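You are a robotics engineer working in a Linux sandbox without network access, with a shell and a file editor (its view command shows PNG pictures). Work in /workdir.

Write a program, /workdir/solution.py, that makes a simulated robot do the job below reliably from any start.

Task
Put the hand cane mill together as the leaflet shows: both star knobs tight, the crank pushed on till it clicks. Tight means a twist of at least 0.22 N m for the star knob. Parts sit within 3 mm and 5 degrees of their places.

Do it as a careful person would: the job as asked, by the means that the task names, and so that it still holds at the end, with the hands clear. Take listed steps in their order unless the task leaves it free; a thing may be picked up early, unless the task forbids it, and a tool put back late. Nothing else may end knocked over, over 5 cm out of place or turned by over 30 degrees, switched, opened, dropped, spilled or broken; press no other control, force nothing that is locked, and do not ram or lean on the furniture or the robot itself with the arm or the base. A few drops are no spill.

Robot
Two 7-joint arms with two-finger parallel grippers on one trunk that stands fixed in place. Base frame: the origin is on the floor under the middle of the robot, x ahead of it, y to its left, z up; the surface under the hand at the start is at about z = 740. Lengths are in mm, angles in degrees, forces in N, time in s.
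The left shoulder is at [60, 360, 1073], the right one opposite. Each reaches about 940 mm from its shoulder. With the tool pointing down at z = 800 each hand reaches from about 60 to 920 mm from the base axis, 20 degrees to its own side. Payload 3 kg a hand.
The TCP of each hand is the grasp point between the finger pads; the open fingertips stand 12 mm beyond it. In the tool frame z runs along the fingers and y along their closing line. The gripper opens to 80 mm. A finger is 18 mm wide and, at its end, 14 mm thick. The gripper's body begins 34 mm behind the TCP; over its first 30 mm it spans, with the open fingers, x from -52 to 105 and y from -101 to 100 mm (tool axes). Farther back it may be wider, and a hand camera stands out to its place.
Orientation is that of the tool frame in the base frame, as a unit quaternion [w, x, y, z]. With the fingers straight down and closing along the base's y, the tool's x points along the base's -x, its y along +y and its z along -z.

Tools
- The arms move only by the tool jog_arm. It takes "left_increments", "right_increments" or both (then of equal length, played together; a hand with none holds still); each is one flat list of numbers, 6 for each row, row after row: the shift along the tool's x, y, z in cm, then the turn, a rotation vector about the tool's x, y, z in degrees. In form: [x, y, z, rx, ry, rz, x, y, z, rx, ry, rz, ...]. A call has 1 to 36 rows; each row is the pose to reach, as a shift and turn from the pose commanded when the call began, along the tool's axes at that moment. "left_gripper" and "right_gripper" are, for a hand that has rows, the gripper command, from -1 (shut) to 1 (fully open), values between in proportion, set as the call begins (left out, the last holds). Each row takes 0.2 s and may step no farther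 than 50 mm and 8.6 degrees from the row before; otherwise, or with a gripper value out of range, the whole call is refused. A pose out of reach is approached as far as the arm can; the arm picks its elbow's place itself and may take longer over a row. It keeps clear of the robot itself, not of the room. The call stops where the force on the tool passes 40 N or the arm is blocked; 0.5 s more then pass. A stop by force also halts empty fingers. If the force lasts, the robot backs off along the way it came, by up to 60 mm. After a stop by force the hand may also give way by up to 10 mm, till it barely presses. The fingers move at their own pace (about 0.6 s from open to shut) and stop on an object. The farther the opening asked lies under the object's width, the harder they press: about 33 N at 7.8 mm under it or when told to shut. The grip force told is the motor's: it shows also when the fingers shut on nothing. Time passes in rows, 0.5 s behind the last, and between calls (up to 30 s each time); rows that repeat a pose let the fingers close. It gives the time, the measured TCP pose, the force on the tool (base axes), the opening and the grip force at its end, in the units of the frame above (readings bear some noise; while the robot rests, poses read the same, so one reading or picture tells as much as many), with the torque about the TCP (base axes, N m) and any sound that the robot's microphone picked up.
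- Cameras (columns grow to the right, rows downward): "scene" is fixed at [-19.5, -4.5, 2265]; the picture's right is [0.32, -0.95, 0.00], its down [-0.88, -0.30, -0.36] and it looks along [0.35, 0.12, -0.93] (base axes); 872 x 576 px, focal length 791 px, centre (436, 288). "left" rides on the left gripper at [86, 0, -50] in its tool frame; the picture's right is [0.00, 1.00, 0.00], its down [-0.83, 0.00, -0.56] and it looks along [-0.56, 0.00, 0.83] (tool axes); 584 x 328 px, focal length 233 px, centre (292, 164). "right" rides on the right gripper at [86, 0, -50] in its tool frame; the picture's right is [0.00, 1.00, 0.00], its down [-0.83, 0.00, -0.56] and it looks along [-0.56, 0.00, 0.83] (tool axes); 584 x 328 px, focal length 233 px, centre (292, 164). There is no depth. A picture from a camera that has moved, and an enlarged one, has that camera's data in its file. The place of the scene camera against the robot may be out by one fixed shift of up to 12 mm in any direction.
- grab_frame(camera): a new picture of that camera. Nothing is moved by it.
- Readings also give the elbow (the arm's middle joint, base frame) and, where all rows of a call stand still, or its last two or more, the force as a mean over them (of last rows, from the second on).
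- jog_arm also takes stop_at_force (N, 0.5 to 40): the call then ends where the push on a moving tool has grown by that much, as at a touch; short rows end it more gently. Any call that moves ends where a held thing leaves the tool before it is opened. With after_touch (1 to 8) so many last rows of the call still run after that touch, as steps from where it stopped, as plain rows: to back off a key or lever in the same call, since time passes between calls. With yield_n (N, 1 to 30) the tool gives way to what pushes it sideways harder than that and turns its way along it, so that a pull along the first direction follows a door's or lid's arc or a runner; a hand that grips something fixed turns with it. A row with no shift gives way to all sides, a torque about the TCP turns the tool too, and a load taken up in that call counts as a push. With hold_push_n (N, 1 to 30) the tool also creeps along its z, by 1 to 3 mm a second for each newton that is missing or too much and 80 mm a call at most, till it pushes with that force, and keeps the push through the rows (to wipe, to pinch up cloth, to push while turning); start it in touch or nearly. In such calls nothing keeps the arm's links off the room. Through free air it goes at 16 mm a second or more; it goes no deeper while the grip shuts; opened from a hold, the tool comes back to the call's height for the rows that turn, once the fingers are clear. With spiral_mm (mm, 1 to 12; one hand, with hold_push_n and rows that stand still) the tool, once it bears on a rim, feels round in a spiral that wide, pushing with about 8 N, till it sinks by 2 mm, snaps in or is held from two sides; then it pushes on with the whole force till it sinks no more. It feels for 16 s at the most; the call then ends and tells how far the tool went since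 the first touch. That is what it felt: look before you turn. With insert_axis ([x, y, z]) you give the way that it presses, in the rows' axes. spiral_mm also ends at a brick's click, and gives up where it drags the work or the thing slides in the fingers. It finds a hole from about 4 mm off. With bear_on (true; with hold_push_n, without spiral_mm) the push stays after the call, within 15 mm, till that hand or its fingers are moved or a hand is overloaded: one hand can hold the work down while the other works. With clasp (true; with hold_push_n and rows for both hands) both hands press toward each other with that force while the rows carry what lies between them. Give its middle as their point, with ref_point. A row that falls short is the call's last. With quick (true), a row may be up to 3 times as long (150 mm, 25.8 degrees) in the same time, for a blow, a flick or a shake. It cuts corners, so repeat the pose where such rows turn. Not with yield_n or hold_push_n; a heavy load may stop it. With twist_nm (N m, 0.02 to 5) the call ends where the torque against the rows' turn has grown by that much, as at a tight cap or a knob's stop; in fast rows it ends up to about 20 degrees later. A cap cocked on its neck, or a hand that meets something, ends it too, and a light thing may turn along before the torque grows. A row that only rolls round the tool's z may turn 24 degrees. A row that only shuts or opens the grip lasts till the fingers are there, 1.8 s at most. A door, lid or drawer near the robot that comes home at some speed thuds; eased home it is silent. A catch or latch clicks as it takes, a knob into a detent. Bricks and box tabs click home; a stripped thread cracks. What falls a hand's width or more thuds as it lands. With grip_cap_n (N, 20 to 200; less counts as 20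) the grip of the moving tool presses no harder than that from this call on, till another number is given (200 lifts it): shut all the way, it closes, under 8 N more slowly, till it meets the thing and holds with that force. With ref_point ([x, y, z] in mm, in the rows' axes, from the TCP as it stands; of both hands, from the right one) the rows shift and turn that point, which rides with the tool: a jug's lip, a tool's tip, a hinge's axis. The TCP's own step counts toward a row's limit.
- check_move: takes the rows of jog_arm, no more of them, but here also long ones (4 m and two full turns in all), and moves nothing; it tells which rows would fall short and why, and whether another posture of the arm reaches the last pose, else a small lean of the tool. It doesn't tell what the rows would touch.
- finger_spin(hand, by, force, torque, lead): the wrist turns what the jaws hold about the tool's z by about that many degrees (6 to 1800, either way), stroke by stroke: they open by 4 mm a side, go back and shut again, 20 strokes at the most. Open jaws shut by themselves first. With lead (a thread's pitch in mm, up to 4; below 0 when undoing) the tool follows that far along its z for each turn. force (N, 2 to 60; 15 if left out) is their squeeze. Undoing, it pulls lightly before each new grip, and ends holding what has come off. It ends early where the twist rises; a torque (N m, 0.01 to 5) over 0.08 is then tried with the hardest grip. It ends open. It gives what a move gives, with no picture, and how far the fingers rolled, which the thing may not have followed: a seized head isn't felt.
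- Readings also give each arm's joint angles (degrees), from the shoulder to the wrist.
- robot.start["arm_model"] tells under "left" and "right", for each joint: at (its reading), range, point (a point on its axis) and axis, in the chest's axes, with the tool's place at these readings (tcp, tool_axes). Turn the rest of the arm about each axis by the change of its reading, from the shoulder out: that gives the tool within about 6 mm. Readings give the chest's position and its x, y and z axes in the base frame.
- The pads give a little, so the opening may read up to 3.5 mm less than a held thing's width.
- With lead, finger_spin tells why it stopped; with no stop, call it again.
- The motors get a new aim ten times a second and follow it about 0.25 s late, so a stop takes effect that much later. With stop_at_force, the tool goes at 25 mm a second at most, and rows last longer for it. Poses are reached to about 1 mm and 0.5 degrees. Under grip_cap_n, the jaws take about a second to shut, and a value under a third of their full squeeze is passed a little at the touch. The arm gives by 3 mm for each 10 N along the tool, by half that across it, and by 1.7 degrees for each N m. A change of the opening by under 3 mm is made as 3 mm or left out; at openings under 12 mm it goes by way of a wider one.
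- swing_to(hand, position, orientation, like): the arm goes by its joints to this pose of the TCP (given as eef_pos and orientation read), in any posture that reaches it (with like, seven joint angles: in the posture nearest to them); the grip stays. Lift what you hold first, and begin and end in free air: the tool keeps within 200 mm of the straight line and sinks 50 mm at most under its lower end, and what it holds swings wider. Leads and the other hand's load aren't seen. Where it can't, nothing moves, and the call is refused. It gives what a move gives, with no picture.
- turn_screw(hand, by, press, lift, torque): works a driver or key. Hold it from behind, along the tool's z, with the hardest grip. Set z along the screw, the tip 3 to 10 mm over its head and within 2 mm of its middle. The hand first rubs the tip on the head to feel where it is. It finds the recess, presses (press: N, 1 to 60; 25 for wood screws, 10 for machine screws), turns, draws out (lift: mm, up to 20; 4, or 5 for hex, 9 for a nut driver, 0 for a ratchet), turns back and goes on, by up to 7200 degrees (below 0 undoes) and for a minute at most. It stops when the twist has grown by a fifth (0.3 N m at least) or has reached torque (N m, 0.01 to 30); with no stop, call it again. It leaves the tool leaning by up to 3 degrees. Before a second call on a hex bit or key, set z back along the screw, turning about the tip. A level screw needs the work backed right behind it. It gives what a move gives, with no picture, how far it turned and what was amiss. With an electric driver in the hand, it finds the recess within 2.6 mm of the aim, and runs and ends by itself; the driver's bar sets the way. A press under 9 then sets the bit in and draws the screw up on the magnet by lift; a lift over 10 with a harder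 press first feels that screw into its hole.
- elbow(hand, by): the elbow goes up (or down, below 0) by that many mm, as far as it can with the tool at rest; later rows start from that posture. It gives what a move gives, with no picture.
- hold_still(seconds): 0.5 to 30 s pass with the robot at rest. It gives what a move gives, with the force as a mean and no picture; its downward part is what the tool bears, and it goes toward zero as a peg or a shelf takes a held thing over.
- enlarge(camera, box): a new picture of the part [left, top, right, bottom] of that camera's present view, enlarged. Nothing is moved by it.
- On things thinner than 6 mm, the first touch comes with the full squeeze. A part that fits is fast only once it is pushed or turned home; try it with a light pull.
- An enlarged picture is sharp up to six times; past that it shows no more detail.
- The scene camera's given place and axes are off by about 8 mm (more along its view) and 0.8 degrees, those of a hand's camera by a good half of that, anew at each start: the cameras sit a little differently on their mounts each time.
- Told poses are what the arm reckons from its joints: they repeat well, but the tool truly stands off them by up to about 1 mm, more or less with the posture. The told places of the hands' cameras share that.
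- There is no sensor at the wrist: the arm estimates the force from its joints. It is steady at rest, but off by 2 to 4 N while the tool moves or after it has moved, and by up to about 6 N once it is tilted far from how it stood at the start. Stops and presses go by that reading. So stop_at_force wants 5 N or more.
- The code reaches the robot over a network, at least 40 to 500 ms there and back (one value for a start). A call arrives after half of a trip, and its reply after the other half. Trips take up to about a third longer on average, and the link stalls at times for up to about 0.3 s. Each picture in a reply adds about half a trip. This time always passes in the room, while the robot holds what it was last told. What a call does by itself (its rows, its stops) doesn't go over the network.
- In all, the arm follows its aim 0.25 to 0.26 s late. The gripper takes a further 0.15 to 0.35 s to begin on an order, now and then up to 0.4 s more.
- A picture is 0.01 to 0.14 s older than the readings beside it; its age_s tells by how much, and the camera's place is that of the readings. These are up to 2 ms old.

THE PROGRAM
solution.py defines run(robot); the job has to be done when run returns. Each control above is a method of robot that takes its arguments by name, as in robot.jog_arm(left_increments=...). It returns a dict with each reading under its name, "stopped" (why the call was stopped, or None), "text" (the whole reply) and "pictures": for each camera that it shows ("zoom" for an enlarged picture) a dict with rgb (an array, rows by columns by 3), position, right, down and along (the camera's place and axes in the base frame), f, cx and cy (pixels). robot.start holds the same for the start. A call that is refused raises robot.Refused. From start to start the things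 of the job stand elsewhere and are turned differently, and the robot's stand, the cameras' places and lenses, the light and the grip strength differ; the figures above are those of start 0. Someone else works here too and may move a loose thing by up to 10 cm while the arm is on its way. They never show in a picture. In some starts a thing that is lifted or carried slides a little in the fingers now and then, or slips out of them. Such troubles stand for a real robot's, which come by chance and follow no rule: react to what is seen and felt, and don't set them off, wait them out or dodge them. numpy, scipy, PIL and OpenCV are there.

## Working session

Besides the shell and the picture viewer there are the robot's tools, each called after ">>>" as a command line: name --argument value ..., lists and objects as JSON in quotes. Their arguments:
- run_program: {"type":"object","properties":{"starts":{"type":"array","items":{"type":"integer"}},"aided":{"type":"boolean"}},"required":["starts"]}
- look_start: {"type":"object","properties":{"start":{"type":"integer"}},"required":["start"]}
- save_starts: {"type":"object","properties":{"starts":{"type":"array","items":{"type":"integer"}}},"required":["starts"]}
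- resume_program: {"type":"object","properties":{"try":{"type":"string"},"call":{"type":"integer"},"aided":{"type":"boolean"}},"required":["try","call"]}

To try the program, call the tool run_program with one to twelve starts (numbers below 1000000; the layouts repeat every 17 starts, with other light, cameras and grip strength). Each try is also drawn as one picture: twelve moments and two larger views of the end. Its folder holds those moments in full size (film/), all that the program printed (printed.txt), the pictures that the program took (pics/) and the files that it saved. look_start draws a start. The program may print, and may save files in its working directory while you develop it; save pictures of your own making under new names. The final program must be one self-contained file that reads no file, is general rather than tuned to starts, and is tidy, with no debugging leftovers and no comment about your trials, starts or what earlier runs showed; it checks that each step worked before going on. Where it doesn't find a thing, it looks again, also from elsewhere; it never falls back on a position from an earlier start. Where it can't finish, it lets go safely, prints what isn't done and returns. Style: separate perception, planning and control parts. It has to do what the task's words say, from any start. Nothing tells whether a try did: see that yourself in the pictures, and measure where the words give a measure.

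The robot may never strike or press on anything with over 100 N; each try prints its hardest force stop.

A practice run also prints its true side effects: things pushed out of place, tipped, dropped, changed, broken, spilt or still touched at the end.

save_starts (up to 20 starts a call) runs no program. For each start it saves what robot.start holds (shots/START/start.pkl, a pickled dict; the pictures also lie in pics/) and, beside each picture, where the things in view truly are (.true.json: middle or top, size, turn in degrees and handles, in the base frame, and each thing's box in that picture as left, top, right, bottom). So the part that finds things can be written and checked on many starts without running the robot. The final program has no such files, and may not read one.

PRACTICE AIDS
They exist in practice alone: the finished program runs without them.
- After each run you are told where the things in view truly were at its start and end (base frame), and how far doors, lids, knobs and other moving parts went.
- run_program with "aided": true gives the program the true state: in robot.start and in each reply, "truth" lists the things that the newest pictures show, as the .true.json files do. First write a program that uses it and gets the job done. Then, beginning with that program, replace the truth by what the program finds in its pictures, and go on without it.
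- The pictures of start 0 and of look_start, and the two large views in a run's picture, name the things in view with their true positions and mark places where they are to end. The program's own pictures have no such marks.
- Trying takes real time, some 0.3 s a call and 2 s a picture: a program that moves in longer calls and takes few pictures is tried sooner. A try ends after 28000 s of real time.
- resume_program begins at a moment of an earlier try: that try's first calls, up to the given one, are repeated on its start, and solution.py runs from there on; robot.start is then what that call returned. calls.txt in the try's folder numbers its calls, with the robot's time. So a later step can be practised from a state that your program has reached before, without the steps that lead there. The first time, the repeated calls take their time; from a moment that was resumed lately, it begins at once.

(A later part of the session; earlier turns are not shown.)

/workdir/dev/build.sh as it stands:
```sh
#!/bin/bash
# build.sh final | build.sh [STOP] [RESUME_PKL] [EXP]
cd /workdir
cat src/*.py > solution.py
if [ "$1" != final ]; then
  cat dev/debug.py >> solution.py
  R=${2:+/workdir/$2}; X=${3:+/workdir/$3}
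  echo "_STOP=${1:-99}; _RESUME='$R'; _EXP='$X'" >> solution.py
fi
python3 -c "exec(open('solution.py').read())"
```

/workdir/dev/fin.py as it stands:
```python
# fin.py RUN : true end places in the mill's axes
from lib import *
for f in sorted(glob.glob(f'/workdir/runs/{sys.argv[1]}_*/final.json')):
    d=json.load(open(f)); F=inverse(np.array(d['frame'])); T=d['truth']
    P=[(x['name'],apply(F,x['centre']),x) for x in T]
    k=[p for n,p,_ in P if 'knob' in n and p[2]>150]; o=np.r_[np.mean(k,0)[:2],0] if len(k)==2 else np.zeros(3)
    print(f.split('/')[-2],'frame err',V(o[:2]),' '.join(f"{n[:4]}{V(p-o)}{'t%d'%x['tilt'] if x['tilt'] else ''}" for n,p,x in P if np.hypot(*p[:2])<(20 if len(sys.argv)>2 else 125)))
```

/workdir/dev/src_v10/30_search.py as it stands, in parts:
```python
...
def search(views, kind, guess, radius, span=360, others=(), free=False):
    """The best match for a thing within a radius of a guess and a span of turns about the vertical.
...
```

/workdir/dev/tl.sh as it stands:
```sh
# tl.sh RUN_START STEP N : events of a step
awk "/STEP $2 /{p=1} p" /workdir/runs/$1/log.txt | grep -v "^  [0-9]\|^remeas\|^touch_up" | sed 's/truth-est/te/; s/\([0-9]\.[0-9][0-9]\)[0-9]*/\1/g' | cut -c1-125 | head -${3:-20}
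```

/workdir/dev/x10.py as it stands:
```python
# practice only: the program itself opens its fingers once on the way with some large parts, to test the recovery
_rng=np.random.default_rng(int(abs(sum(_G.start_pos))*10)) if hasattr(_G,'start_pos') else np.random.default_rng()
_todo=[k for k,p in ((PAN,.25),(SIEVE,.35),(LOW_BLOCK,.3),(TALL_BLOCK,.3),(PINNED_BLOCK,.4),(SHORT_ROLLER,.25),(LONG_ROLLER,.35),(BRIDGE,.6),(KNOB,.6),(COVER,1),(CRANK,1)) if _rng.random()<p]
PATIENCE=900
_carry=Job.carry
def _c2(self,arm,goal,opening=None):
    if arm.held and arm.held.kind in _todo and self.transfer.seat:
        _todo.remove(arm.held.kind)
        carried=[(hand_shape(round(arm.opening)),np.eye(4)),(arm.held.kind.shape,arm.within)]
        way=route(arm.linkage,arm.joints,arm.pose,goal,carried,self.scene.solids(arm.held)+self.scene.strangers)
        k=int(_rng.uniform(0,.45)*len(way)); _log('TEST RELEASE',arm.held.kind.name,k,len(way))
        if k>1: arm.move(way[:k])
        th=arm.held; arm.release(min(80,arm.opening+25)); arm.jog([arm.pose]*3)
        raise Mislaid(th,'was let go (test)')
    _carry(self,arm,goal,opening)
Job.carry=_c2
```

>>> run_program --starts '[98,99,100,101,102,103,104,105,106,107]' --aided true

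```text
start 98: the program ran to its end; ended at 1502 s after 665 calls; force stops 0; side effects: none; picture: runs/059_start98/film.png
truly, at the start (base frame, mm): juice pan middle [414.0, 269.0, 752.0], turned -110.0 degrees; pulp sieve middle [524.0, 557.0, 750.0], turned -109.0 degrees; low bearing block middle [407.0, -380.0, 749.0], turned 155.0 degrees; tall bearing block middle [508.0, -318.0, 764.0], turned 133.0 degrees; pinned bearing block middle [710.0, -59.0, 755.0], turned -171.0 degrees; rubber buffer middle [773.0, -371.0, 748.0], turned -1.0 degrees; low bearing block middle [619.0, -66.0, 749.0], turned -69.0 degrees; tall bearing block middle [416.0, -295.0, 764.0], turned -125.0 degrees; pinned bearing block middle [352.0, 65.0, 755.0], turned -173.0 degrees; rubber buffer middle [472.0, -380.0, 748.0], turned -83.0 degrees; short roller middle [627.0, 377.0, 776.0], turned 17.0 degrees; long roller middle [711.0, 389.0, 776.0], turned 17.0 degrees; bridge plate middle [688.0, 102.0, 759.0], turned -78.0 degrees; gear cover middle [641.0, 560.0, 811.0], turned -5.0 degrees; star knob middle [389.0, -102.0, 754.0], turned -178.0 degrees; star knob middle [775.0, -299.0, 754.0], turned -74.0 degrees
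truly, at the end (base frame, mm): juice pan middle [549.0, 87.0, 762.0], turned -93.0 degrees; pulp sieve middle [548.0, 88.0, 772.0], turned -93.0 degrees; pinned bearing block middle [552.0, 146.0, 876.0], turned -94.0 degrees; rubber buffer middle [545.0, 28.0, 887.0], turned 55.0 degrees; low bearing block middle [545.0, 30.0, 803.0], turned -93.0 degrees; tall bearing block middle [545.0, 29.0, 836.0], turned -93.0 degrees; pinned bearing block middle [545.0, 29.0, 876.0], turned 86.0 degrees; rubber buffer middle [553.0, 145.0, 887.0], turned 95.0 degrees; short roller middle [550.0, 99.0, 812.0], turned -3.0 degrees; long roller middle [549.0, 86.0, 861.0], turned 176.0 degrees; bridge plate middle [549.0, 88.0, 901.0], turned -94.0 degrees; gear cover middle [555.0, 180.0, 821.0], turned -94.0 degrees; star knob middle [524.0, 31.0, 920.0], turned 163.0 degrees; star knob middle [574.0, 144.0, 920.0], turned -86.0 degrees; crank middle [541.0, -38.0, 817.0], turned -1.0 degrees
The mill is put together.
filled 17 cpu 103 wall 1442 rss 208

start 99: the program ran to its end; ended at 2109 s after 891 calls; force stops 0; side effects: none; picture: runs/059_start99/film.png
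truly, at the start (base frame, mm): juice pan middle [410.0, 290.0, 752.0], turned -122.0 degrees; pulp sieve middle [376.0, 546.0, 750.0], turned 66.0 degrees; low bearing block middle [497.0, 79.0, 749.0], turned -152.0 degrees; tall bearing block middle [849.0, -83.0, 764.0], turned -91.0 degrees; pinned bearing block middle [777.0, 47.0, 755.0], turned -176.0 degrees; rubber buffer middle [490.0, 191.0, 748.0], turned 152.0 degrees; low bearing block middle [502.0, -58.0, 749.0], turned -3.0 degrees; tall bearing block middle [680.0, 59.0, 764.0], turned 14.0 degrees; pinned bearing block middle [390.0, 111.0, 755.0], turned -161.0 degrees; rubber buffer middle [674.0, 129.0, 748.0], turned 52.0 degrees; short roller middle [637.0, 508.0, 776.0], turned -9.0 degrees; long roller middle [718.0, 482.0, 776.0], turned -9.0 degrees; bridge plate middle [755.0, 226.0, 759.0], turned -101.0 degrees; gear cover middle [800.0, 656.0, 811.0], turned 34.0 degrees; star knob middle [577.0, 71.0, 754.0], turned 137.0 degrees; star knob middle [601.0, -292.0, 754.0], turned -112.0 degrees
truly, at the end (base frame, mm): juice pan middle [580.0, 232.0, 762.0], turned -87.0 degrees; pulp sieve middle [580.0, 232.0, 772.0], turned 93.0 degrees; low bearing block middle [584.0, 175.0, 803.0], turned -87.0 degrees; tall bearing block middle [584.0, 175.0, 836.0], turned 93.0 degrees; pinned bearing block middle [584.0, 175.0, 876.0], turned 93.0 degrees; rubber buffer middle [584.0, 176.0, 887.0], turned -65.0 degrees; short roller middle [580.0, 244.0, 812.0], turned 4.0 degrees; long roller middle [580.0, 231.0, 861.0], turned -177.0 degrees; bridge plate middle [580.0, 233.0, 901.0], turned -87.0 degrees; gear cover middle [575.0, 326.0, 821.0], turned -87.0 degrees; star knob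 middle [563.0, 174.0, 920.0], turned 166.0 degrees; star knob middle [598.0, 293.0, 920.0], turned -20.0 degrees; crank middle [588.0, 106.0, 817.0], turned 4.0 degrees
The mill is put together.
filled 17 cpu 166 wall 1913 rss 223

start 100: the program ran to its end; ended at 1904 s after 866 calls; force stops 0; side effects: mill top was dropped, not set down; mill cover was dropped, not set down; mill crank was dropped, not set down; mill lower was dropped, not set down; mill bridge was dropped, not set down; picture: runs/059_start100/film.png
truly, at the start (base frame, mm): juice pan middle [463.0, 275.0, 752.0], turned 17.0 degrees; pulp sieve middle [478.0, 526.0, 750.0], turned -120.0 degrees; low bearing block middle [718.0, 139.0, 749.0], turned 67.0 degrees; tall bearing block middle [675.0, 36.0, 764.0], turned -3.0 degrees; pinned bearing block middle [865.0, 225.0, 755.0], turned 16.0 degrees; rubber buffer middle [507.0, -330.0, 748.0], turned -33.0 degrees; low bearing block middle [725.0, -47.0, 749.0], turned 37.0 degrees; tall bearing block middle [586.0, -8.0, 764.0], turned 124.0 degrees; pinned bearing block middle [500.0, 48.0, 755.0], turned -91.0 degrees; rubber buffer middle [825.0, -124.0, 748.0], turned 73.0 degrees; short roller middle [716.0, 403.0, 776.0], turned -1.0 degrees; long roller middle [799.0, 389.0, 776.0], turned -1.0 degrees; bridge plate middle [777.0, 80.0, 759.0], turned -96.0 degrees; gear cover middle [838.0, 571.0, 811.0], turned -144.0 degrees; star knob middle [405.0, 124.0, 754.0], turned 3.0 degrees; star knob middle [705.0, -106.0, 754.0], turned -10.0 degrees
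truly, at the end (base frame, mm): juice pan middle [623.0, 154.0, 762.0], turned -95.0 degrees; pulp sieve middle [621.0, 154.0, 772.0], turned -94.0 degrees; tall bearing block middle [618.0, 97.0, 836.0], turned 84.0 degrees; pinned bearing block middle [629.0, 213.0, 876.0], turned -95.0 degrees; rubber buffer middle [619.0, 97.0, 887.0], turned -113.0 degrees; low bearing block middle [618.0, 97.0, 803.0], turned -95.0 degrees; pinned bearing block middle [618.0, 97.0, 876.0], turned -95.0 degrees; rubber buffer middle [629.0, 213.0, 887.0], turned -131.0 degrees; short roller middle [625.0, 166.0, 812.0], turned -6.0 degrees; long roller middle [623.0, 153.0, 861.0], turned 175.0 degrees; bridge plate middle [624.0, 154.0, 901.0], turned 85.0 degrees; gear cover middle [633.0, 247.0, 821.0], turned -96.0 degrees; star knob middle [597.0, 99.0, 920.0], turned -16.0 degrees; star knob middle [650.0, 211.0, 920.0], turned 95.0 degrees; crank middle [613.0, 29.0, 817.0], turned -5.0 degrees
The mill is put together.
filled 17 cpu 157 wall 1746 rss 225

start 101: the program ran to its end; ended at 1852 s after 810 calls; force stops 0; side effects: none; picture: runs/059_start101/film.png
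truly, at the start (base frame, mm): juice pan middle [466.0, 344.0, 752.0], turned 78.0 degrees; pulp sieve middle [484.0, 510.0, 750.0], turned -76.0 degrees; low bearing block middle [681.0, 25.0, 749.0], turned -70.0 degrees; tall bearing block middle [822.0, -72.0, 764.0], turned 76.0 degrees; pinned bearing block middle [435.0, 164.0, 755.0], turned 168.0 degrees; rubber buffer middle [456.0, -301.0, 748.0], turned 136.0 degrees; low bearing block middle [708.0, -79.0, 749.0], turned 96.0 degrees; tall bearing block middle [598.0, -22.0, 764.0], turned 126.0 degrees; pinned bearing block middle [721.0, -175.0, 755.0], turned -91.0 degrees; rubber buffer middle [653.0, -272.0, 748.0], turned 159.0 degrees; short roller middle [612.0, 475.0, 776.0], turned 15.0 degrees; long roller middle [697.0, 485.0, 776.0], turned 15.0 degrees; bridge plate middle [715.0, 196.0, 759.0], turned -66.0 degrees; gear cover middle [704.0, 684.0, 811.0], turned 67.0 degrees; star knob middle [595.0, -359.0, 754.0], turned 80.0 degrees; star knob middle [393.0, -5.0, 754.0], turned -143.0 degrees
truly, at the end (base frame, mm): juice pan middle [552.0, 168.0, 762.0], turned 93.0 degrees; pulp sieve middle [552.0, 168.0, 772.0], turned 93.0 degrees; low bearing block middle [555.0, 111.0, 803.0], turned 93.0 degrees; tall bearing block middle [549.0, 227.0, 836.0], turned -87.0 degrees; pinned bearing block middle [549.0, 227.0, 876.0], turned -87.0 degrees; rubber buffer middle [555.0, 110.0, 887.0], turned -102.0 degrees; tall bearing block middle [555.0, 110.0, 836.0], turned -87.0 degrees; pinned bearing block middle [555.0, 110.0, 876.0], turned -87.0 degrees; rubber buffer middle [549.0, 227.0, 887.0], turned -63.0 degrees; short roller middle [552.0, 179.0, 812.0], turned 3.0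 degrees; long roller middle [552.0, 166.0, 861.0], turned -177.0 degrees; bridge plate middle [553.0, 168.0, 901.0], turned 93.0 degrees; gear cover middle [548.0, 261.0, 821.0], turned -87.0 degrees; star knob middle [534.0, 110.0, 920.0], turned 47.0 degrees; star knob middle [570.0, 228.0, 920.0], turned -134.0 degrees; crank middle [559.0, 42.0, 817.0], turned 3.0 degrees
The mill is put together.
filled 17 cpu 142 wall 1733 rss 221

start 102: the program ran to its end; ended at 1844 s after 790 calls; force stops 0; side effects: none; picture: runs/059_start102/film.png
truly, at the start (base frame, mm): juice pan middle [355.0, 92.0, 752.0], turned -100.0 degrees; pulp sieve middle [699.0, 691.0, 750.0], turned 119.0 degrees; low bearing block middle [416.0, 286.0, 749.0], turned -148.0 degrees; tall bearing block middle [520.0, 62.0, 764.0], turned -121.0 degrees; pinned bearing block middle [437.0, -145.0, 755.0], turned -140.0 degrees; rubber buffer middle [770.0, -267.0, 748.0], turned 6.0 degrees; low bearing block middle [690.0, -298.0, 749.0], turned 11.0 degrees; tall bearing block middle [511.0, -70.0, 764.0], turned -82.0 degrees; pinned bearing block middle [672.0, 2.0, 755.0], turned -128.0 degrees; rubber buffer middle [711.0, -63.0, 748.0], turned -178.0 degrees; short roller middle [658.0, 440.0, 776.0], turned 11.0 degrees; long roller middle [743.0, 443.0, 776.0], turned 11.0 degrees; bridge plate middle [709.0, 127.0, 759.0], turned -102.0 degrees; gear cover middle [389.0, 418.0, 811.0], turned 13.0 degrees; star knob middle [542.0, -226.0, 754.0], turned 87.0 degrees; star knob middle [594.0, 35.0, 754.0], turned -92.0 degrees
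truly, at the end (base frame, mm): juice pan middle [550.0, 203.0, 762.0], turned -93.0 degrees; pulp sieve middle [550.0, 203.0, 772.0], turned 87.0 degrees; rubber buffer middle [553.0, 263.0, 887.0], turned 168.0 degrees; low bearing block middle [547.0, 146.0, 803.0], turned -93.0 degrees; tall bearing block middle [547.0, 146.0, 836.0], turned 87.0 degrees; pinned bearing block middle [547.0, 146.0, 876.0], turned -93.0 degrees; rubber buffer middle [546.0, 146.0, 887.0], turned -61.0 degrees; short roller middle [551.0, 214.0, 812.0], turned -3.0 degrees; long roller middle [550.0, 202.0, 861.0], turned 177.0 degrees; bridge plate middle [550.0, 204.0, 901.0], turned -93.0 degrees; gear cover middle [555.0, 296.0, 821.0], turned -93.0 degrees; star knob middle [574.0, 261.0, 920.0], turned 158.0 degrees; star knob middle [526.0, 147.0, 920.0], turned -144.0 degrees; crank middle [543.0, 78.0, 817.0], turned 44.0 degrees
The mill is put together.
filled 17 cpu 101 wall 1600 rss 185

start 103: the program ran to its end; ended at 2038 s after 860 calls; force stops 0; side effects: none; picture: runs/059_start103/film.png
truly, at the start (base frame, mm): juice pan middle [342.0, 282.0, 752.0], turned 118.0 degrees; pulp sieve middle [375.0, 444.0, 750.0], turned 60.0 degrees; low bearing block middle [634.0, -34.0, 749.0], turned -81.0 degrees; tall bearing block middle [492.0, -130.0, 764.0], turned 108.0 degrees; pinned bearing block middle [411.0, 114.0, 755.0], turned -169.0 degrees; rubber buffer middle [546.0, -139.0, 748.0], turned 92.0 degrees; low bearing block middle [507.0, -20.0, 749.0], turned -120.0 degrees; tall bearing block middle [608.0, -118.0, 764.0], turned -156.0 degrees; pinned bearing block middle [506.0, -353.0, 755.0], turned 80.0 degrees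; rubber buffer middle [821.0, -197.0, 748.0], turned -139.0 degrees; short roller middle [532.0, 328.0, 776.0], turned -4.0 degrees; long roller middle [615.0, 309.0, 776.0], turned -4.0 degrees; bridge plate middle [688.0, 80.0, 759.0], turned -88.0 degrees; gear cover middle [722.0, 432.0, 811.0], turned -164.0 degrees; star knob middle [427.0, -407.0, 754.0], turned -103.0 degrees; star knob middle [701.0, -171.0, 754.0], turned -49.0 degrees
truly, at the end (base frame, mm): juice pan middle [528.0, 81.0, 762.0], turned 91.0 degrees; pulp sieve middle [528.0, 81.0, 772.0], turned -89.0 degrees; low bearing block middle [529.0, 23.0, 803.0], turned -89.0 degrees; tall bearing block middle [529.0, 23.0, 836.0], turned -89.0 degrees; pinned bearing block middle [526.0, 140.0, 876.0], turned 91.0 degrees; rubber buffer middle [529.0, 23.0, 887.0], turned -169.0 degrees; pinned bearing block middle [529.0, 23.0, 876.0], turned 91.0 degrees; long roller middle [527.0, 80.0, 861.0], turned -179.0 degrees; bridge plate middle [528.0, 81.0, 901.0], turned -89.0 degrees; gear cover middle [526.0, 174.0, 821.0], turned -88.0 degrees; star knob middle [507.0, 23.0, 920.0], turned -20.0 degrees; star knob middle [548.0, 140.0, 920.0], turned -15.0 degrees; crank middle [530.0, -45.0, 817.0], turned 2.0 degrees
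The mill is put together.
filled 17 cpu 142 wall 1755 rss 198

start 104: the program ran to its end; ended at 1863 s after 777 calls; force stops 0; side effects: none; picture: runs/059_start104/film.png
truly, at the start (base frame, mm): juice pan middle [449.0, 291.0, 752.0], turned -43.0 degrees; pulp sieve middle [651.0, 596.0, 750.0], turned -52.0 degrees; low bearing block middle [603.0, -355.0, 749.0], turned 16.0 degrees; tall bearing block middle [651.0, -267.0, 764.0], turned 83.0 degrees; pinned bearing block middle [822.0, -10.0, 755.0], turned -27.0 degrees; rubber buffer middle [659.0, -16.0, 748.0], turned -142.0 degrees; low bearing block middle [650.0, 30.0, 749.0], turned -103.0 degrees; tall bearing block middle [898.0, -185.0, 764.0], turned 166.0 degrees; pinned bearing block middle [498.0, -24.0, 755.0], turned -165.0 degrees; rubber buffer middle [730.0, -140.0, 748.0], turned 179.0 degrees; short roller middle [726.0, 360.0, 776.0], turned 4.0 degrees; long roller middle [811.0, 354.0, 776.0], turned 4.0 degrees; bridge plate middle [796.0, 120.0, 759.0], turned -70.0 degrees; gear cover middle [861.0, 562.0, 811.0], turned -56.0 degrees; star knob middle [690.0, -78.0, 754.0], turned -124.0 degrees; star knob middle [385.0, -149.0, 754.0], turned 118.0 degrees
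truly, at the end (base frame, mm): juice pan middle [613.0, 169.0, 762.0], turned -92.0 degrees; pulp sieve middle [614.0, 169.0, 772.0], turned -93.0 degrees; low bearing block middle [611.0, 111.0, 803.0], turned -93.0 degrees; tall bearing block middle [611.0, 112.0, 836.0], turned 87.0 degrees; pinned bearing block middle [617.0, 228.0, 876.0], turned 87.0 degrees; rubber buffer middle [611.0, 110.0, 887.0], turned 125.0 degrees; pinned bearing block middle [611.0, 111.0, 876.0], turned -93.0 degrees; rubber buffer middle [617.0, 228.0, 887.0], turned -40.0 degrees; short roller middle [614.0, 180.0, 812.0], turned 177.0 degrees; long roller middle [614.0, 168.0, 861.0], turned -3.0 degrees; bridge plate middle [614.0, 169.0, 901.0], turned -93.0 degrees; gear cover middle [618.0, 262.0, 821.0], turned -93.0 degrees; star knob middle [590.0, 113.0, 920.0], turned -142.0 degrees; star knob middle [638.0, 227.0, 920.0], turned -137.0 degrees; crank middle [607.0, 44.0, 817.0], turned 174.0 degrees
The mill is put together.
filled 17 cpu 127 wall 1683 rss 222

start 105: the program ran to its end; ended at 1738 s after 778 calls; force stops 0; side effects: none; picture: runs/059_start105/film.png
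truly, at the start (base frame, mm): juice pan middle [408.0, 289.0, 752.0], turned 3.0 degrees; pulp sieve middle [606.0, 702.0, 750.0], turned -82.0 degrees; low bearing block middle [453.0, -258.0, 749.0], turned 125.0 degrees; tall bearing block middle [732.0, -252.0, 764.0], turned 23.0 degrees; pinned bearing block middle [561.0, 38.0, 755.0], turned -115.0 degrees; rubber buffer middle [581.0, -163.0, 748.0], turned 174.0 degrees; low bearing block middle [351.0, 24.0, 749.0], turned -108.0 degrees; tall bearing block middle [520.0, -68.0, 764.0], turned -108.0 degrees; pinned bearing block middle [458.0, 160.0, 755.0], turned 131.0 degrees; rubber buffer middle [802.0, 2.0, 748.0], turned -73.0 degrees; short roller middle [611.0, 478.0, 776.0], turned -28.0 degrees; long roller middle [679.0, 428.0, 776.0], turned -28.0 degrees; bridge plate middle [703.0, 83.0, 759.0], turned -75.0 degrees; gear cover middle [833.0, 609.0, 811.0], turned 28.0 degrees; star knob middle [622.0, 98.0, 754.0], turned -5.0 degrees; star knob middle [424.0, -144.0, 754.0], turned 83.0 degrees
truly, at the end (base frame, mm): juice pan middle [586.0, 235.0, 762.0], turned -89.0 degrees; pulp sieve middle [587.0, 234.0, 772.0], turned -90.0 degrees; tall bearing block middle [586.0, 175.0, 836.0], turned -90.0 degrees; rubber buffer middle [586.0, 175.0, 887.0], turned -67.0 degrees; low bearing block middle [586.0, 175.0, 803.0], turned 89.0 degrees; pinned bearing block middle [586.0, 175.0, 876.0], turned -90.0 degrees; short roller middle [586.0, 244.0, 812.0], turned 0.0 degrees; long roller middle [586.0, 232.0, 861.0], turned 180.0 degrees; bridge plate middle [586.0, 234.0, 901.0], turned -90.0 degrees; gear cover middle [586.0, 326.0, 821.0], turned -90.0 degrees; star knob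 middle [565.0, 176.0, 920.0], turned 38.0 degrees; star knob middle [608.0, 292.0, 920.0], turned 164.0 degrees; crank middle [585.0, 107.0, 817.0], turned 2.0 degrees
The mill is put together.
filled 17 cpu 134 wall 1640 rss 217

start 106: the program ran to its end; ended at 2003 s after 866 calls; force stops 0; side effects: none; picture: runs/059_start106/film.png
truly, at the start (base frame, mm): juice pan middle [398.0, 294.0, 752.0], turned -125.0 degrees; pulp sieve middle [399.0, 507.0, 750.0], turned -83.0 degrees; low bearing block middle [710.0, 1.0, 749.0], turned 170.0 degrees; tall bearing block middle [592.0, -77.0, 764.0], turned -3.0 degrees; pinned bearing block middle [300.0, 170.0, 755.0], turned 109.0 degrees; rubber buffer middle [505.0, 43.0, 748.0], turned -41.0 degrees; low bearing block middle [429.0, 181.0, 749.0], turned -27.0 degrees; tall bearing block middle [577.0, 44.0, 764.0], turned 86.0 degrees; pinned bearing block middle [597.0, -10.0, 755.0], turned 147.0 degrees; rubber buffer middle [789.0, -161.0, 748.0], turned 115.0 degrees; short roller middle [654.0, 399.0, 776.0], turned -1.0 degrees; long roller middle [737.0, 384.0, 776.0], turned -1.0 degrees; bridge plate middle [682.0, 184.0, 759.0], turned -76.0 degrees; gear cover middle [684.0, 585.0, 811.0], turned -40.0 degrees; star knob middle [488.0, -35.0, 754.0], turned 118.0 degrees; star knob middle [480.0, -192.0, 754.0], turned -105.0 degrees
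truly, at the end (base frame, mm): juice pan middle [532.0, 162.0, 762.0], turned 89.0 degrees; pulp sieve middle [532.0, 162.0, 772.0], turned -91.0 degrees; low bearing block middle [533.0, 106.0, 803.0], turned -91.0 degrees; tall bearing block middle [532.0, 105.0, 836.0], turned 89.0 degrees; pinned bearing block middle [535.0, 222.0, 876.0], turned 89.0 degrees; rubber buffer middle [534.0, 222.0, 887.0], turned 140.0 degrees; tall bearing block middle [535.0, 222.0, 836.0], turned -91.0 degrees; pinned bearing block middle [532.0, 105.0, 876.0], turned 89.0 degrees; rubber buffer middle [532.0, 105.0, 887.0], turned -156.0 degrees; short roller middle [533.0, 173.0, 812.0], turned -1.0 degrees; long roller middle [533.0, 162.0, 861.0], turned 179.0 degrees; bridge plate middle [533.0, 163.0, 901.0], turned -92.0 degrees; gear cover middle [535.0, 255.0, 821.0], turned -91.0 degrees; star knob middle [511.0, 106.0, 920.0], turned 105.0 degrees; star knob middle [556.0, 221.0, 920.0], turned -82.0 degrees; crank middle [531.0, 38.0, 817.0], turned 1.0 degrees
The mill is put together.
filled 17 cpu 165 wall 1820 rss 222

start 107: the program ran to its end; ended at 1777 s after 699 calls; force stops 0; side effects: none; picture: runs/059_start107/film.png
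truly, at the start (base frame, mm): juice pan middle [407.0, 314.0, 752.0], turned 125.0 degrees; pulp sieve middle [537.0, 515.0, 750.0], turned 32.0 degrees; low bearing block middle [528.0, -3.0, 749.0], turned -8.0 degrees; tall bearing block middle [675.0, -38.0, 764.0], turned 178.0 degrees; pinned bearing block middle [710.0, 65.0, 755.0], turned 165.0 degrees; rubber buffer middle [631.0, 29.0, 748.0], turned 145.0 degrees; low bearing block middle [604.0, -65.0, 749.0], turned 88.0 degrees; tall bearing block middle [867.0, -307.0, 764.0], turned 164.0 degrees; pinned bearing block middle [452.0, 177.0, 755.0], turned 9.0 degrees; rubber buffer middle [456.0, -191.0, 748.0], turned -116.0 degrees; short roller middle [694.0, 396.0, 776.0], turned 21.0 degrees; long roller middle [777.0, 413.0, 776.0], turned 21.0 degrees; bridge plate middle [794.0, 143.0, 759.0], turned -73.0 degrees; gear cover middle [721.0, 572.0, 811.0], turned -115.0 degrees; star knob middle [844.0, -8.0, 754.0], turned 26.0 degrees; star knob middle [480.0, -253.0, 754.0], turned -118.0 degrees
truly, at the end (base frame, mm): juice pan middle [621.0, 179.0, 762.0], turned 94.0 degrees; pulp sieve middle [622.0, 178.0, 772.0], turned -86.0 degrees; low bearing block middle [626.0, 122.0, 803.0], turned 94.0 degrees; rubber buffer middle [627.0, 121.0, 887.0], turned 104.0 degrees; tall bearing block middle [626.0, 122.0, 836.0], turned 94.0 degrees; pinned bearing block middle [626.0, 121.0, 876.0], turned -86.0 degrees; short roller middle [621.0, 191.0, 812.0], turned 4.0 degrees; long roller middle [622.0, 177.0, 861.0], turned -176.0 degrees; bridge plate middle [622.0, 179.0, 901.0], turned -86.0 degrees; gear cover middle [616.0, 271.0, 821.0], turned -86.0 degrees; star knob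 middle [639.0, 239.0, 920.0], turned -77.0 degrees; star knob middle [605.0, 120.0, 920.0], turned -132.0 degrees; crank middle [632.0, 53.0, 817.0], turned 5.0 degrees
The mill is put together.
filled 17 cpu 101 wall 1593 rss 222
```

```bash
cd /workdir; grep -h "SETBACK" runs/059*/log.txt | grep -v "(test)" | cut -c12-90 | sed 's/[0-9]\+/N/g' | sort | uniq -c | sort -rn | head -20; grep -c "TEST REL" runs/059*/log.txt | cut -d: -f2 | tr '\n' ' '; echo; for f in runs/059*/log.txt; do grep "^PLAN" $f | awk '{print $2}' | uniq -c | awk -v f=${f:9:8} '$1>=6{printf "%s %s %s; ",f,$2,$1}'; done; echo; dev/py dev/fin.py 059 2>&1 | cut -c1-170 | head -12
```

```text
      2 the pulp sieve slipped out of the fingers
      2 the pulp sieve does not sit in the fingers as it should
      2 the crank slipped out of the fingers
      1 the tall bearing block was not where the fingers reached for it
      1 the short roller slipped out of the fingers
      1 the right arm refused a move: it found no way there; nothing moved
      1 the pulp sieve stuck N mm short of where it was to go
      1 the pulp sieve is no longer as it was
      1 the pinned bearing block slipped out of the fingers
      1 the left arm refused a move: it found no way there; nothing moved
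      1 the juice pan is not to be seen in its place
      1 the gear cover slipped out of the fingers
      1 the bridge plate slipped out of the fingers
7 7 5 5 5 5 5 4 4 3 
start106 gear 8; 
059_start100 frame err [-0.1 0.4] juic[-0.4 -1.0 23.2] pulp[-2.4 -1.2 33.2] tall[-0.0 -58.2 97.2] pinn[0.0 58.3 137.2] rubb[1.0 -58.2 148.2] low [-0.0 -58.2 64.2] pinn[-0
059_start101 frame err [-0.7 0.6] juic[-0.0 -1.0 22.5] pulp[-0.0 -1.0 32.5] low [0.2 -58.1 63.5] tall[-0.2 58.1 96.6] pinn[-0.2 58.1 136.6] rubb[0.2 -59.1 147.5] tall[0.2
059_start102 frame err [0.2 0.5] juic[0.1 -1.0 22.7] pulp[0.1 -1.0 32.7] rubb[-0.0 59.1 147.7] low [0.0 -58.1 63.7] tall[0.0 -58.1 96.7] pinn[0.0 -58.1 136.7] rubb[-1.0 -
059_start103 frame err [-0.1 0.4] juic[0.5 -0.5 22.9] pulp[0.5 -0.5 32.9] low [0.4 -58.5 63.9] tall[0.4 -58.5 96.9] pinn[-0.4 58.5 136.9] rubb[0.4 -58.5 147.9] pinn[0.4 -
059_start104 frame err [0.9 0.1] juic[-0.9 -1.0 22.8] pulp[0.1 -1.0 32.8] low [-0.1 -59.1 63.8] tall[-0.1 -58.1 96.8] pinn[0.2 58.1 136.8] rubb[-0.0 -60.1 147.8] pinn[-0.
059_start105 frame err [0.7 -0.1] juic[-0.5 1.0 22.4] pulp[0.5 0.0 32.4] tall[-0.2 -59.0 96.4] rubb[-0.2 -59.0 147.4] low [-0.2 -59.0 63.4] pinn[-0.2 -59.0 136.4] shor[-0
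059_start106 frame err [0.2 0.4] juic[-1.5 -1.5 22.4] pulp[-1.5 -1.5 32.4] low [0.7 -57.5 63.4] tall[-0.3 -58.5 96.4] pinn[0.3 58.5 136.4] rubb[-0.7 58.5 147.4] tall[0.3 
059_start107 frame err [0.4 0.1] juic[-1.0 -0.4 22.5] pulp[-0.1 -1.5 32.5] low [-0.1 -57.6 63.5] rubb[0.8 -58.7 147.5] tall[-0.1 -57.6 96.5] pinn[-0.2 -58.6 136.5] shor[-
059_start98 frame err [0.1 -0.1] juic[0.1 -0.5 22.4] pulp[-1.0 0.4 32.4] pinn[-0.5 58.6 136.4] rubb[-0.4 -59.6 147.4] low [-0.5 -57.6 63.4] tall[-0.4 -58.6 96.4] pinn[-0.
059_start99 frame err [-0.2 0.1] juic[-0.5 -1.5 22.4] pulp[-0.5 -1.5 32.4] low [0.3 -58.6 63.4] tall[0.2 -58.6 96.4] pinn[0.2 -58.6 136.4] rubb[0.3 -57.6 147.4] shor[0.1 
```

```bash
cd /workdir && bash dev/tl.sh 059_start100 1 12; awk '/STEP 1 /{p=1} /STEP 2 /{exit} p' runs/059_start100/log.txt | tail -16 | cut -c1-120; sed -n '/    def pan_error/,/    def /p' src/35_scene.py; python3 dev/marg.py 059 | cut -c1-120; python3 dev/marg.py 057 | cut -c1-120
```

```text
==== STEP 1 pulp sieve call 82 t 118.8
PLAN pulp sieve left seat from [477 528] to [624 153 761] cost 2+0 w 4.8 lean 0
inspect pulp s  0.67 [0.2 1.8 -0.0 0.0 0.0 0.0] te [-0.3 -1.4 -0.3] tilt 0 <9>
TEST RELEASE pulp sieve 3 16
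!! SETBACK the pulp sieve was let go (test)
refresh scene new pulp sieve [499 504 750] 0.68 up [0.0 -0.0 1.0] te [1.7 -2.0 -0.3] tilt 0
identify pulp s [499 504 742] True pulp s 0.54 [501 502 750] up [-0.00 -0.00 1.00] te [0.4 -0.2 -0.4] tilt 0 <10>
PLAN pulp sieve left seat from [501 502] to [624 153 761] cost 2+0 w 4.8 lean 0
inspect pulp s  0.65 [-0.8 -0.4 0.0 0.0 0.0 -0.0] te [0.3 -1.1 -0.4] tilt 0 <11>
held pulp s 0.67 [-0.6 0.1 0.2 -0.1 0.2 0.0] te [-0.3 -1.2 0.1] tilt 0 <12>
held pulp s 0.69 [-0.0 -0.1 -0.0 0.0 -0.1 0.0] te [-0.8 -0.3 0.1] tilt 0 <13>
held pulp s 0.50 [-0.1 -0.1 -0.1 -0.0 -0.0 0.0] te [-0.4 -0.7 1.0] tilt 0 <14>
  130 199s l jog_a n2 {'stop_at_force': 8.0} [624.5 159.8 796.4] F [0 -2 0] M [0.09 0.08 0.06] w 5.4 q [6 34 13 115 -14 
  131 201s l jog_a n8 {'stop_at_force': 8.0} [624.2 159.6 789.0] F [-0 0 0] M [0.08 -0.09 0.01] w 5.4 q [6 36 13 115 -14
  132 219s l jog_a n3 {'hold_push_n': 8.0, 'spiral_mm': 3, 'insert_axis': [0.006473145999821445, -0.00029449765550024855
  133 219s l jog_a n1 {'stop_at_force': 8.0} [625.6 159.7 778.3] F [-1 1 10] M [0.11 -0.06 -0.08] w 5.4 q [7 37 12 114 -
held pulp s 0.50 [-0.1 -0.1 -0.1 -0.0 -0.0 0.0] truth-est [-0.4 -0.7 1.0] tilt 0 <14>
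remeasure frame True [0.0 0.1 0.3 0.0 0.0 0.0]
  135 222s l jog_a n12 {'stop_at_force': 12} [621.8 160.9 778.1] F [1 1 8] M [0.47 0.08 -0.10] w 5.4 q [6 37 13 115 -15 
  136 224s l jog_a n2 {'stop_at_force': 8.0} [623.2 160.9 778.2] F [-1 -1 4] M [0.33 0.13 -0.04] w 5.4 q [6 37 13 115 -1
  137 224s l jog_a n1 {'stop_at_force': 8.0} [624.1 160.9 778.0] F [-1 -1 4] M [0.22 0.01 -0.08] w 5.4 q [6 37 13 115 -1
  138 225s l jog_a n1 {'stop_at_force': 8.0} [624.8 161.6 778.3] F [-1 -2 4] M [0.16 0.00 -0.10] w 5.4 q [6 37 13 115 -1
  139 226s l jog_a n1 {'stop_at_force': 8.0} [624.8 161.7 778.3] F [-1 -1 4] M [0.16 0.01 -0.09] w 5.4 q [6 37 13 115 -1
  140 227s l jog_a n1 {'stop_at_force': 8.0} [624.7 162.1 778.2] F [-1 -1 6] M [0.20 0.00 -0.08] w 5.4 q [6 37 13 115 -1
  141 229s l jog_a n1 {'gripper': -0.68} [624.8 162.0 778.1] F [-0 -0 0] M [0.07 0.07 -0.06] w 13.4 q [6 37 13 115 -15 3
  142 232s l jog_a n14  [626.3 165.2 963.2] F [-1 0 -0] M [-0.05 -0.08 -0.10] w 13.4 q [0 17 20 114 -6 51 -73] 
pan_error [0.6 0.2 -0.0]
confirm pulp s True 0.68 vis 0.72 [1.5 -1.3 0.0 0.1 -0.0 -0.4] truth-est [-0.9 -1.0 0.6] tilt 0 <15>
    def pan_error(self, views):
        """The shift by which the pan, with the sieve in it, is seen to be off the middle of the frame."""
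        frame = fit(views, FRAME.shape, self.frame.pose, [1, 1, 0.5, 0.03, 0.03, 0.2], 3, self.solids(self.frame))
        middle = frame @ shift(z=PLATE) @ turn(z=90)
        seen = search(views, FULL_PAN, middle, 9, 8, [(FRAME.shape, frame)])
        return (seen.pose - middle)[:3, 3] if seen.convinces else np.zeros(3)

    def confirm(self, views, thing, poses):
juice  insp 45 46 48 49 49 ~52 | iden 50 56 60 ~57 | held 42 43 44 45 46 ~50 | conf 49 51 54 57 59 ~62 |
pulp   insp 8 41 52 53 54 ~65 | iden 52 54 55 56 57 ~56 | held 46 49 50 51 53 ~62 | conf 66 68 68 68 69 ~70 |
low    insp 56 57 60 62 62 ~65 | iden 65 ~65 | held 63 65 66 67 68 ~72 | conf 26 33 35 37 38 ~40 |
short  insp 37 39 43 47 48 ~49 | iden 28 34 37 38 38 ~41 | held 26 32 32 38 38 ~48 | conf 37 40 43 44 45 ~45 |
tall   insp 59 61 61 62 62 ~67 | iden 49 54 56 56 59 ~60 | held 70 70 72 72 73 ~75 | conf 35 35 37 37 42 ~52 |
long   insp 37 44 45 46 47 ~48 | iden 39 ~39 | held 41 44 45 46 46 ~51 | conf 39 42 42 42 44 ~45 |
pinned insp 57 57 60 62 63 ~66 | iden 55 59 61 64 65 ~64 | held 66 66 66 67 67 ~70 | conf 27 51 55 56 56 ~64 |
rubber insp 69 70 73 74 74 ~76 | iden 59 ~59 | held 55 56 62 63 63 ~70 | conf 56 56 60 61 62 ~67 |
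bridge insp 55 57 57 57 60 ~64 | iden 41 44 44 47 49 ~48 | held 28 28 66 67 68 ~73 | conf 60 60 67 68 69 ~72 |
star   insp 41 53 53 53 55 ~65 | iden 30 40 56 56 59 ~57 | held 54 55 56 56 56 ~64 | conf 36 61 61 62 62 ~64 |
gear   insp 47 53 55 56 57 ~67 | iden 45 49 51 51 51 ~59 | held 59 59 60 60 63 ~68 | conf 56 57 61 62 62 ~62 |
crank  insp 47 49 50 50 51 ~53 | iden 39 44 44 44 45 ~50 | held 60 62 63 63 64 ~66 | conf 70 70 70 70 73 ~73 |
juice  insp 10 48 49 50 53 ~57 | iden 44 ~44 | held 42 44 46 46 46 ~51 | conf 50 50 56 57 60 ~63 |
pulp   insp 27 48 52 53 54 ~57 | iden 45 46 49 60 ~48 | held 36 37 42 48 49 ~60 | conf 67 67 67 68 68 ~68 |
low    insp 57 60 61 62 64 ~68 | iden 55 60 ~57 | held 66 68 68 68 68 ~73 | conf 22 25 28 32 35 ~40 |
short  insp 37 42 45 47 47 ~50 | iden 34 35 36 36 36 ~40 | held 28 36 40 40 41 ~49 | conf 37 41 41 41 43 ~44 |
tall   insp 1 59 59 61 61 ~67 | iden 57 60 ~59 | held 69 69 70 71 71 ~76 | conf 26 35 38 39 40 ~50 |
long   insp 36 38 40 44 47 ~47 | held 41 44 46 47 48 ~52 | conf 39 42 44 44 45 ~46 |
pinned insp 55 57 59 60 61 ~64 | iden 42 54 55 59 62 ~55 | held 65 65 65 65 65 ~69 | conf 32 43 44 53 55 ~61 |
rubber insp 70 71 72 72 72 ~79 | iden 53 ~53 | held 57 59 60 60 63 ~69 | conf 51 53 61 62 63 ~68 |
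bridge insp 46 49 52 52 56 ~62 | held 61 63 64 65 65 ~70 | conf 68 70 70 71 71 ~72 |
star   insp 51 54 56 56 56 ~64 | iden 56 ~56 | held 54 55 56 56 56 ~64 | conf 50 54 56 56 59 ~63 |
gear   insp 46 60 62 62 63 ~67 | iden 47 49 49 50 52 ~61 | held 60 61 63 63 64 ~67 | conf 59 59 60 62 62 ~62 |
crank  insp 51 52 52 53 54 ~56 | iden 47 49 50 52 52 ~51 | held 57 57 60 61 62 ~66 | conf 68 72 72 72 73 ~74 |
```

```bash
cd /workdir && for r in 048 049 050 051 057 058 059; do dev/py dev/fin.py $r 2>/dev/null; done > /tmp/fin.txt; python3 - <<'E'
import re,numpy as np
P=[];S=[];D=[]
for l in open('/tmp/fin.txt'):
    a=re.search(r'juic\[(\S+) (\S+) ',l); b=re.search(r'pulp\[(\S+) (\S+) ',l)
    if a and b:
        a=np.array(a.groups(),float); b=np.array(b.groups(),float)
        if np.hypot(*a)<8: P.append(np.hypot(*a)); S.append(np.hypot(*b)); D.append(np.hypot(*(a-b)))
for n,x in zip('PSD',(P,S,D)): print(n,len(x),np.round(np.median(x),1),np.round(np.sort(x)[-8:],1))
E
awk 'length>120' src/*.py; cat src/*.py > /tmp/all.py; python3 -m pyflakes /tmp/all.py 2>&1 | head; python3 - <<'E'
import re,ast
s=open('/tmp/all.py').read(); t=ast.parse(s); names=set()
for n in ast.walk(t):
    if isinstance(n,(ast.FunctionDef,ast.ClassDef)): names.add(n.name)
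for n in t.body:
    if isinstance(n,ast.Assign):
        for x in ast.walk(n.targets[0]):
            if isinstance(x,ast.Name): names.add(x.id)
    if isinstance(n,(ast.Import,ast.ImportFrom)):
        for a in n.names: names.add(a.asname or a.name)
print([n for n in names if len(re.findall(r'\b'+n+r'\b',s))<2])
E
sed -n 1,28p src/00_head.py
```

```text
P 46 1.1 [1.6 1.6 1.6 1.8 1.8 1.8 2.  2.1]
S 46 1.1 [1.6 1.8 1.8 1.8 2.  2.  2.1 2.7]
D 46 1.0 [1.4 1.4 1.4 1.4 1.4 2.  2.  2.2]
python3.13: No module named pyflakes
[]
"""Puts the hand cane mill together with two arms, in the order of the leaflet.

Geometry    rigid poses, and the parts and the hand as unions of convex pieces
Perception  finds those shapes in pictures by their edges and colours
Planning    arm postures, grips and ways that touch nothing
Control     motion, touch and grip of one arm
Job         the steps of the leaflet, each checked before the next

Lengths are in mm and angles in degrees. A pose is a 4 x 4 matrix.
"""
import itertools
import re
from contextlib import suppress
from dataclasses import dataclass, replace
from functools import cached_property, lru_cache

import cv2
import numpy as np
from scipy.ndimage import median_filter
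from scipy.optimize import linear_sum_assignment
from scipy.spatial import ConvexHull, cKDTree
from scipy.spatial.transform import Rotation

# =============================================================================
# Geometry
# =============================================================================

TABLE = 740.0
```

```bash
cd /workdir && diff -r src dev/src_v10 && bash dev/build.sh final && cp solution.py dev/final_v10.py && grep -n "truth\|open(\|pickle\|_log\|print(" solution.py; wc -l solution.py; python3 -c "print([(s,s%17) for s in [40001,51393,62785,74177,85569,96961,108353,219756,331159,442562,553965,665368]])"
```

```text
1690:    def is_open(self, seat, solids):
1702:        for pose in seat.entries(self.scene) * self.is_open(seat, solids):
2407:        print(f"Stopped: {setback}.")
2411:        print(f"Not fitted: {', '.join(undone)}." if undone else "The mill is put together.")
2411 solution.py
[(40001, 0), (51393, 2), (62785, 4), (74177, 6), (85569, 8), (96961, 10), (108353, 12), (219756, 14), (331159, 16), (442562, 1), (553965, 3), (665368, 5)]
```

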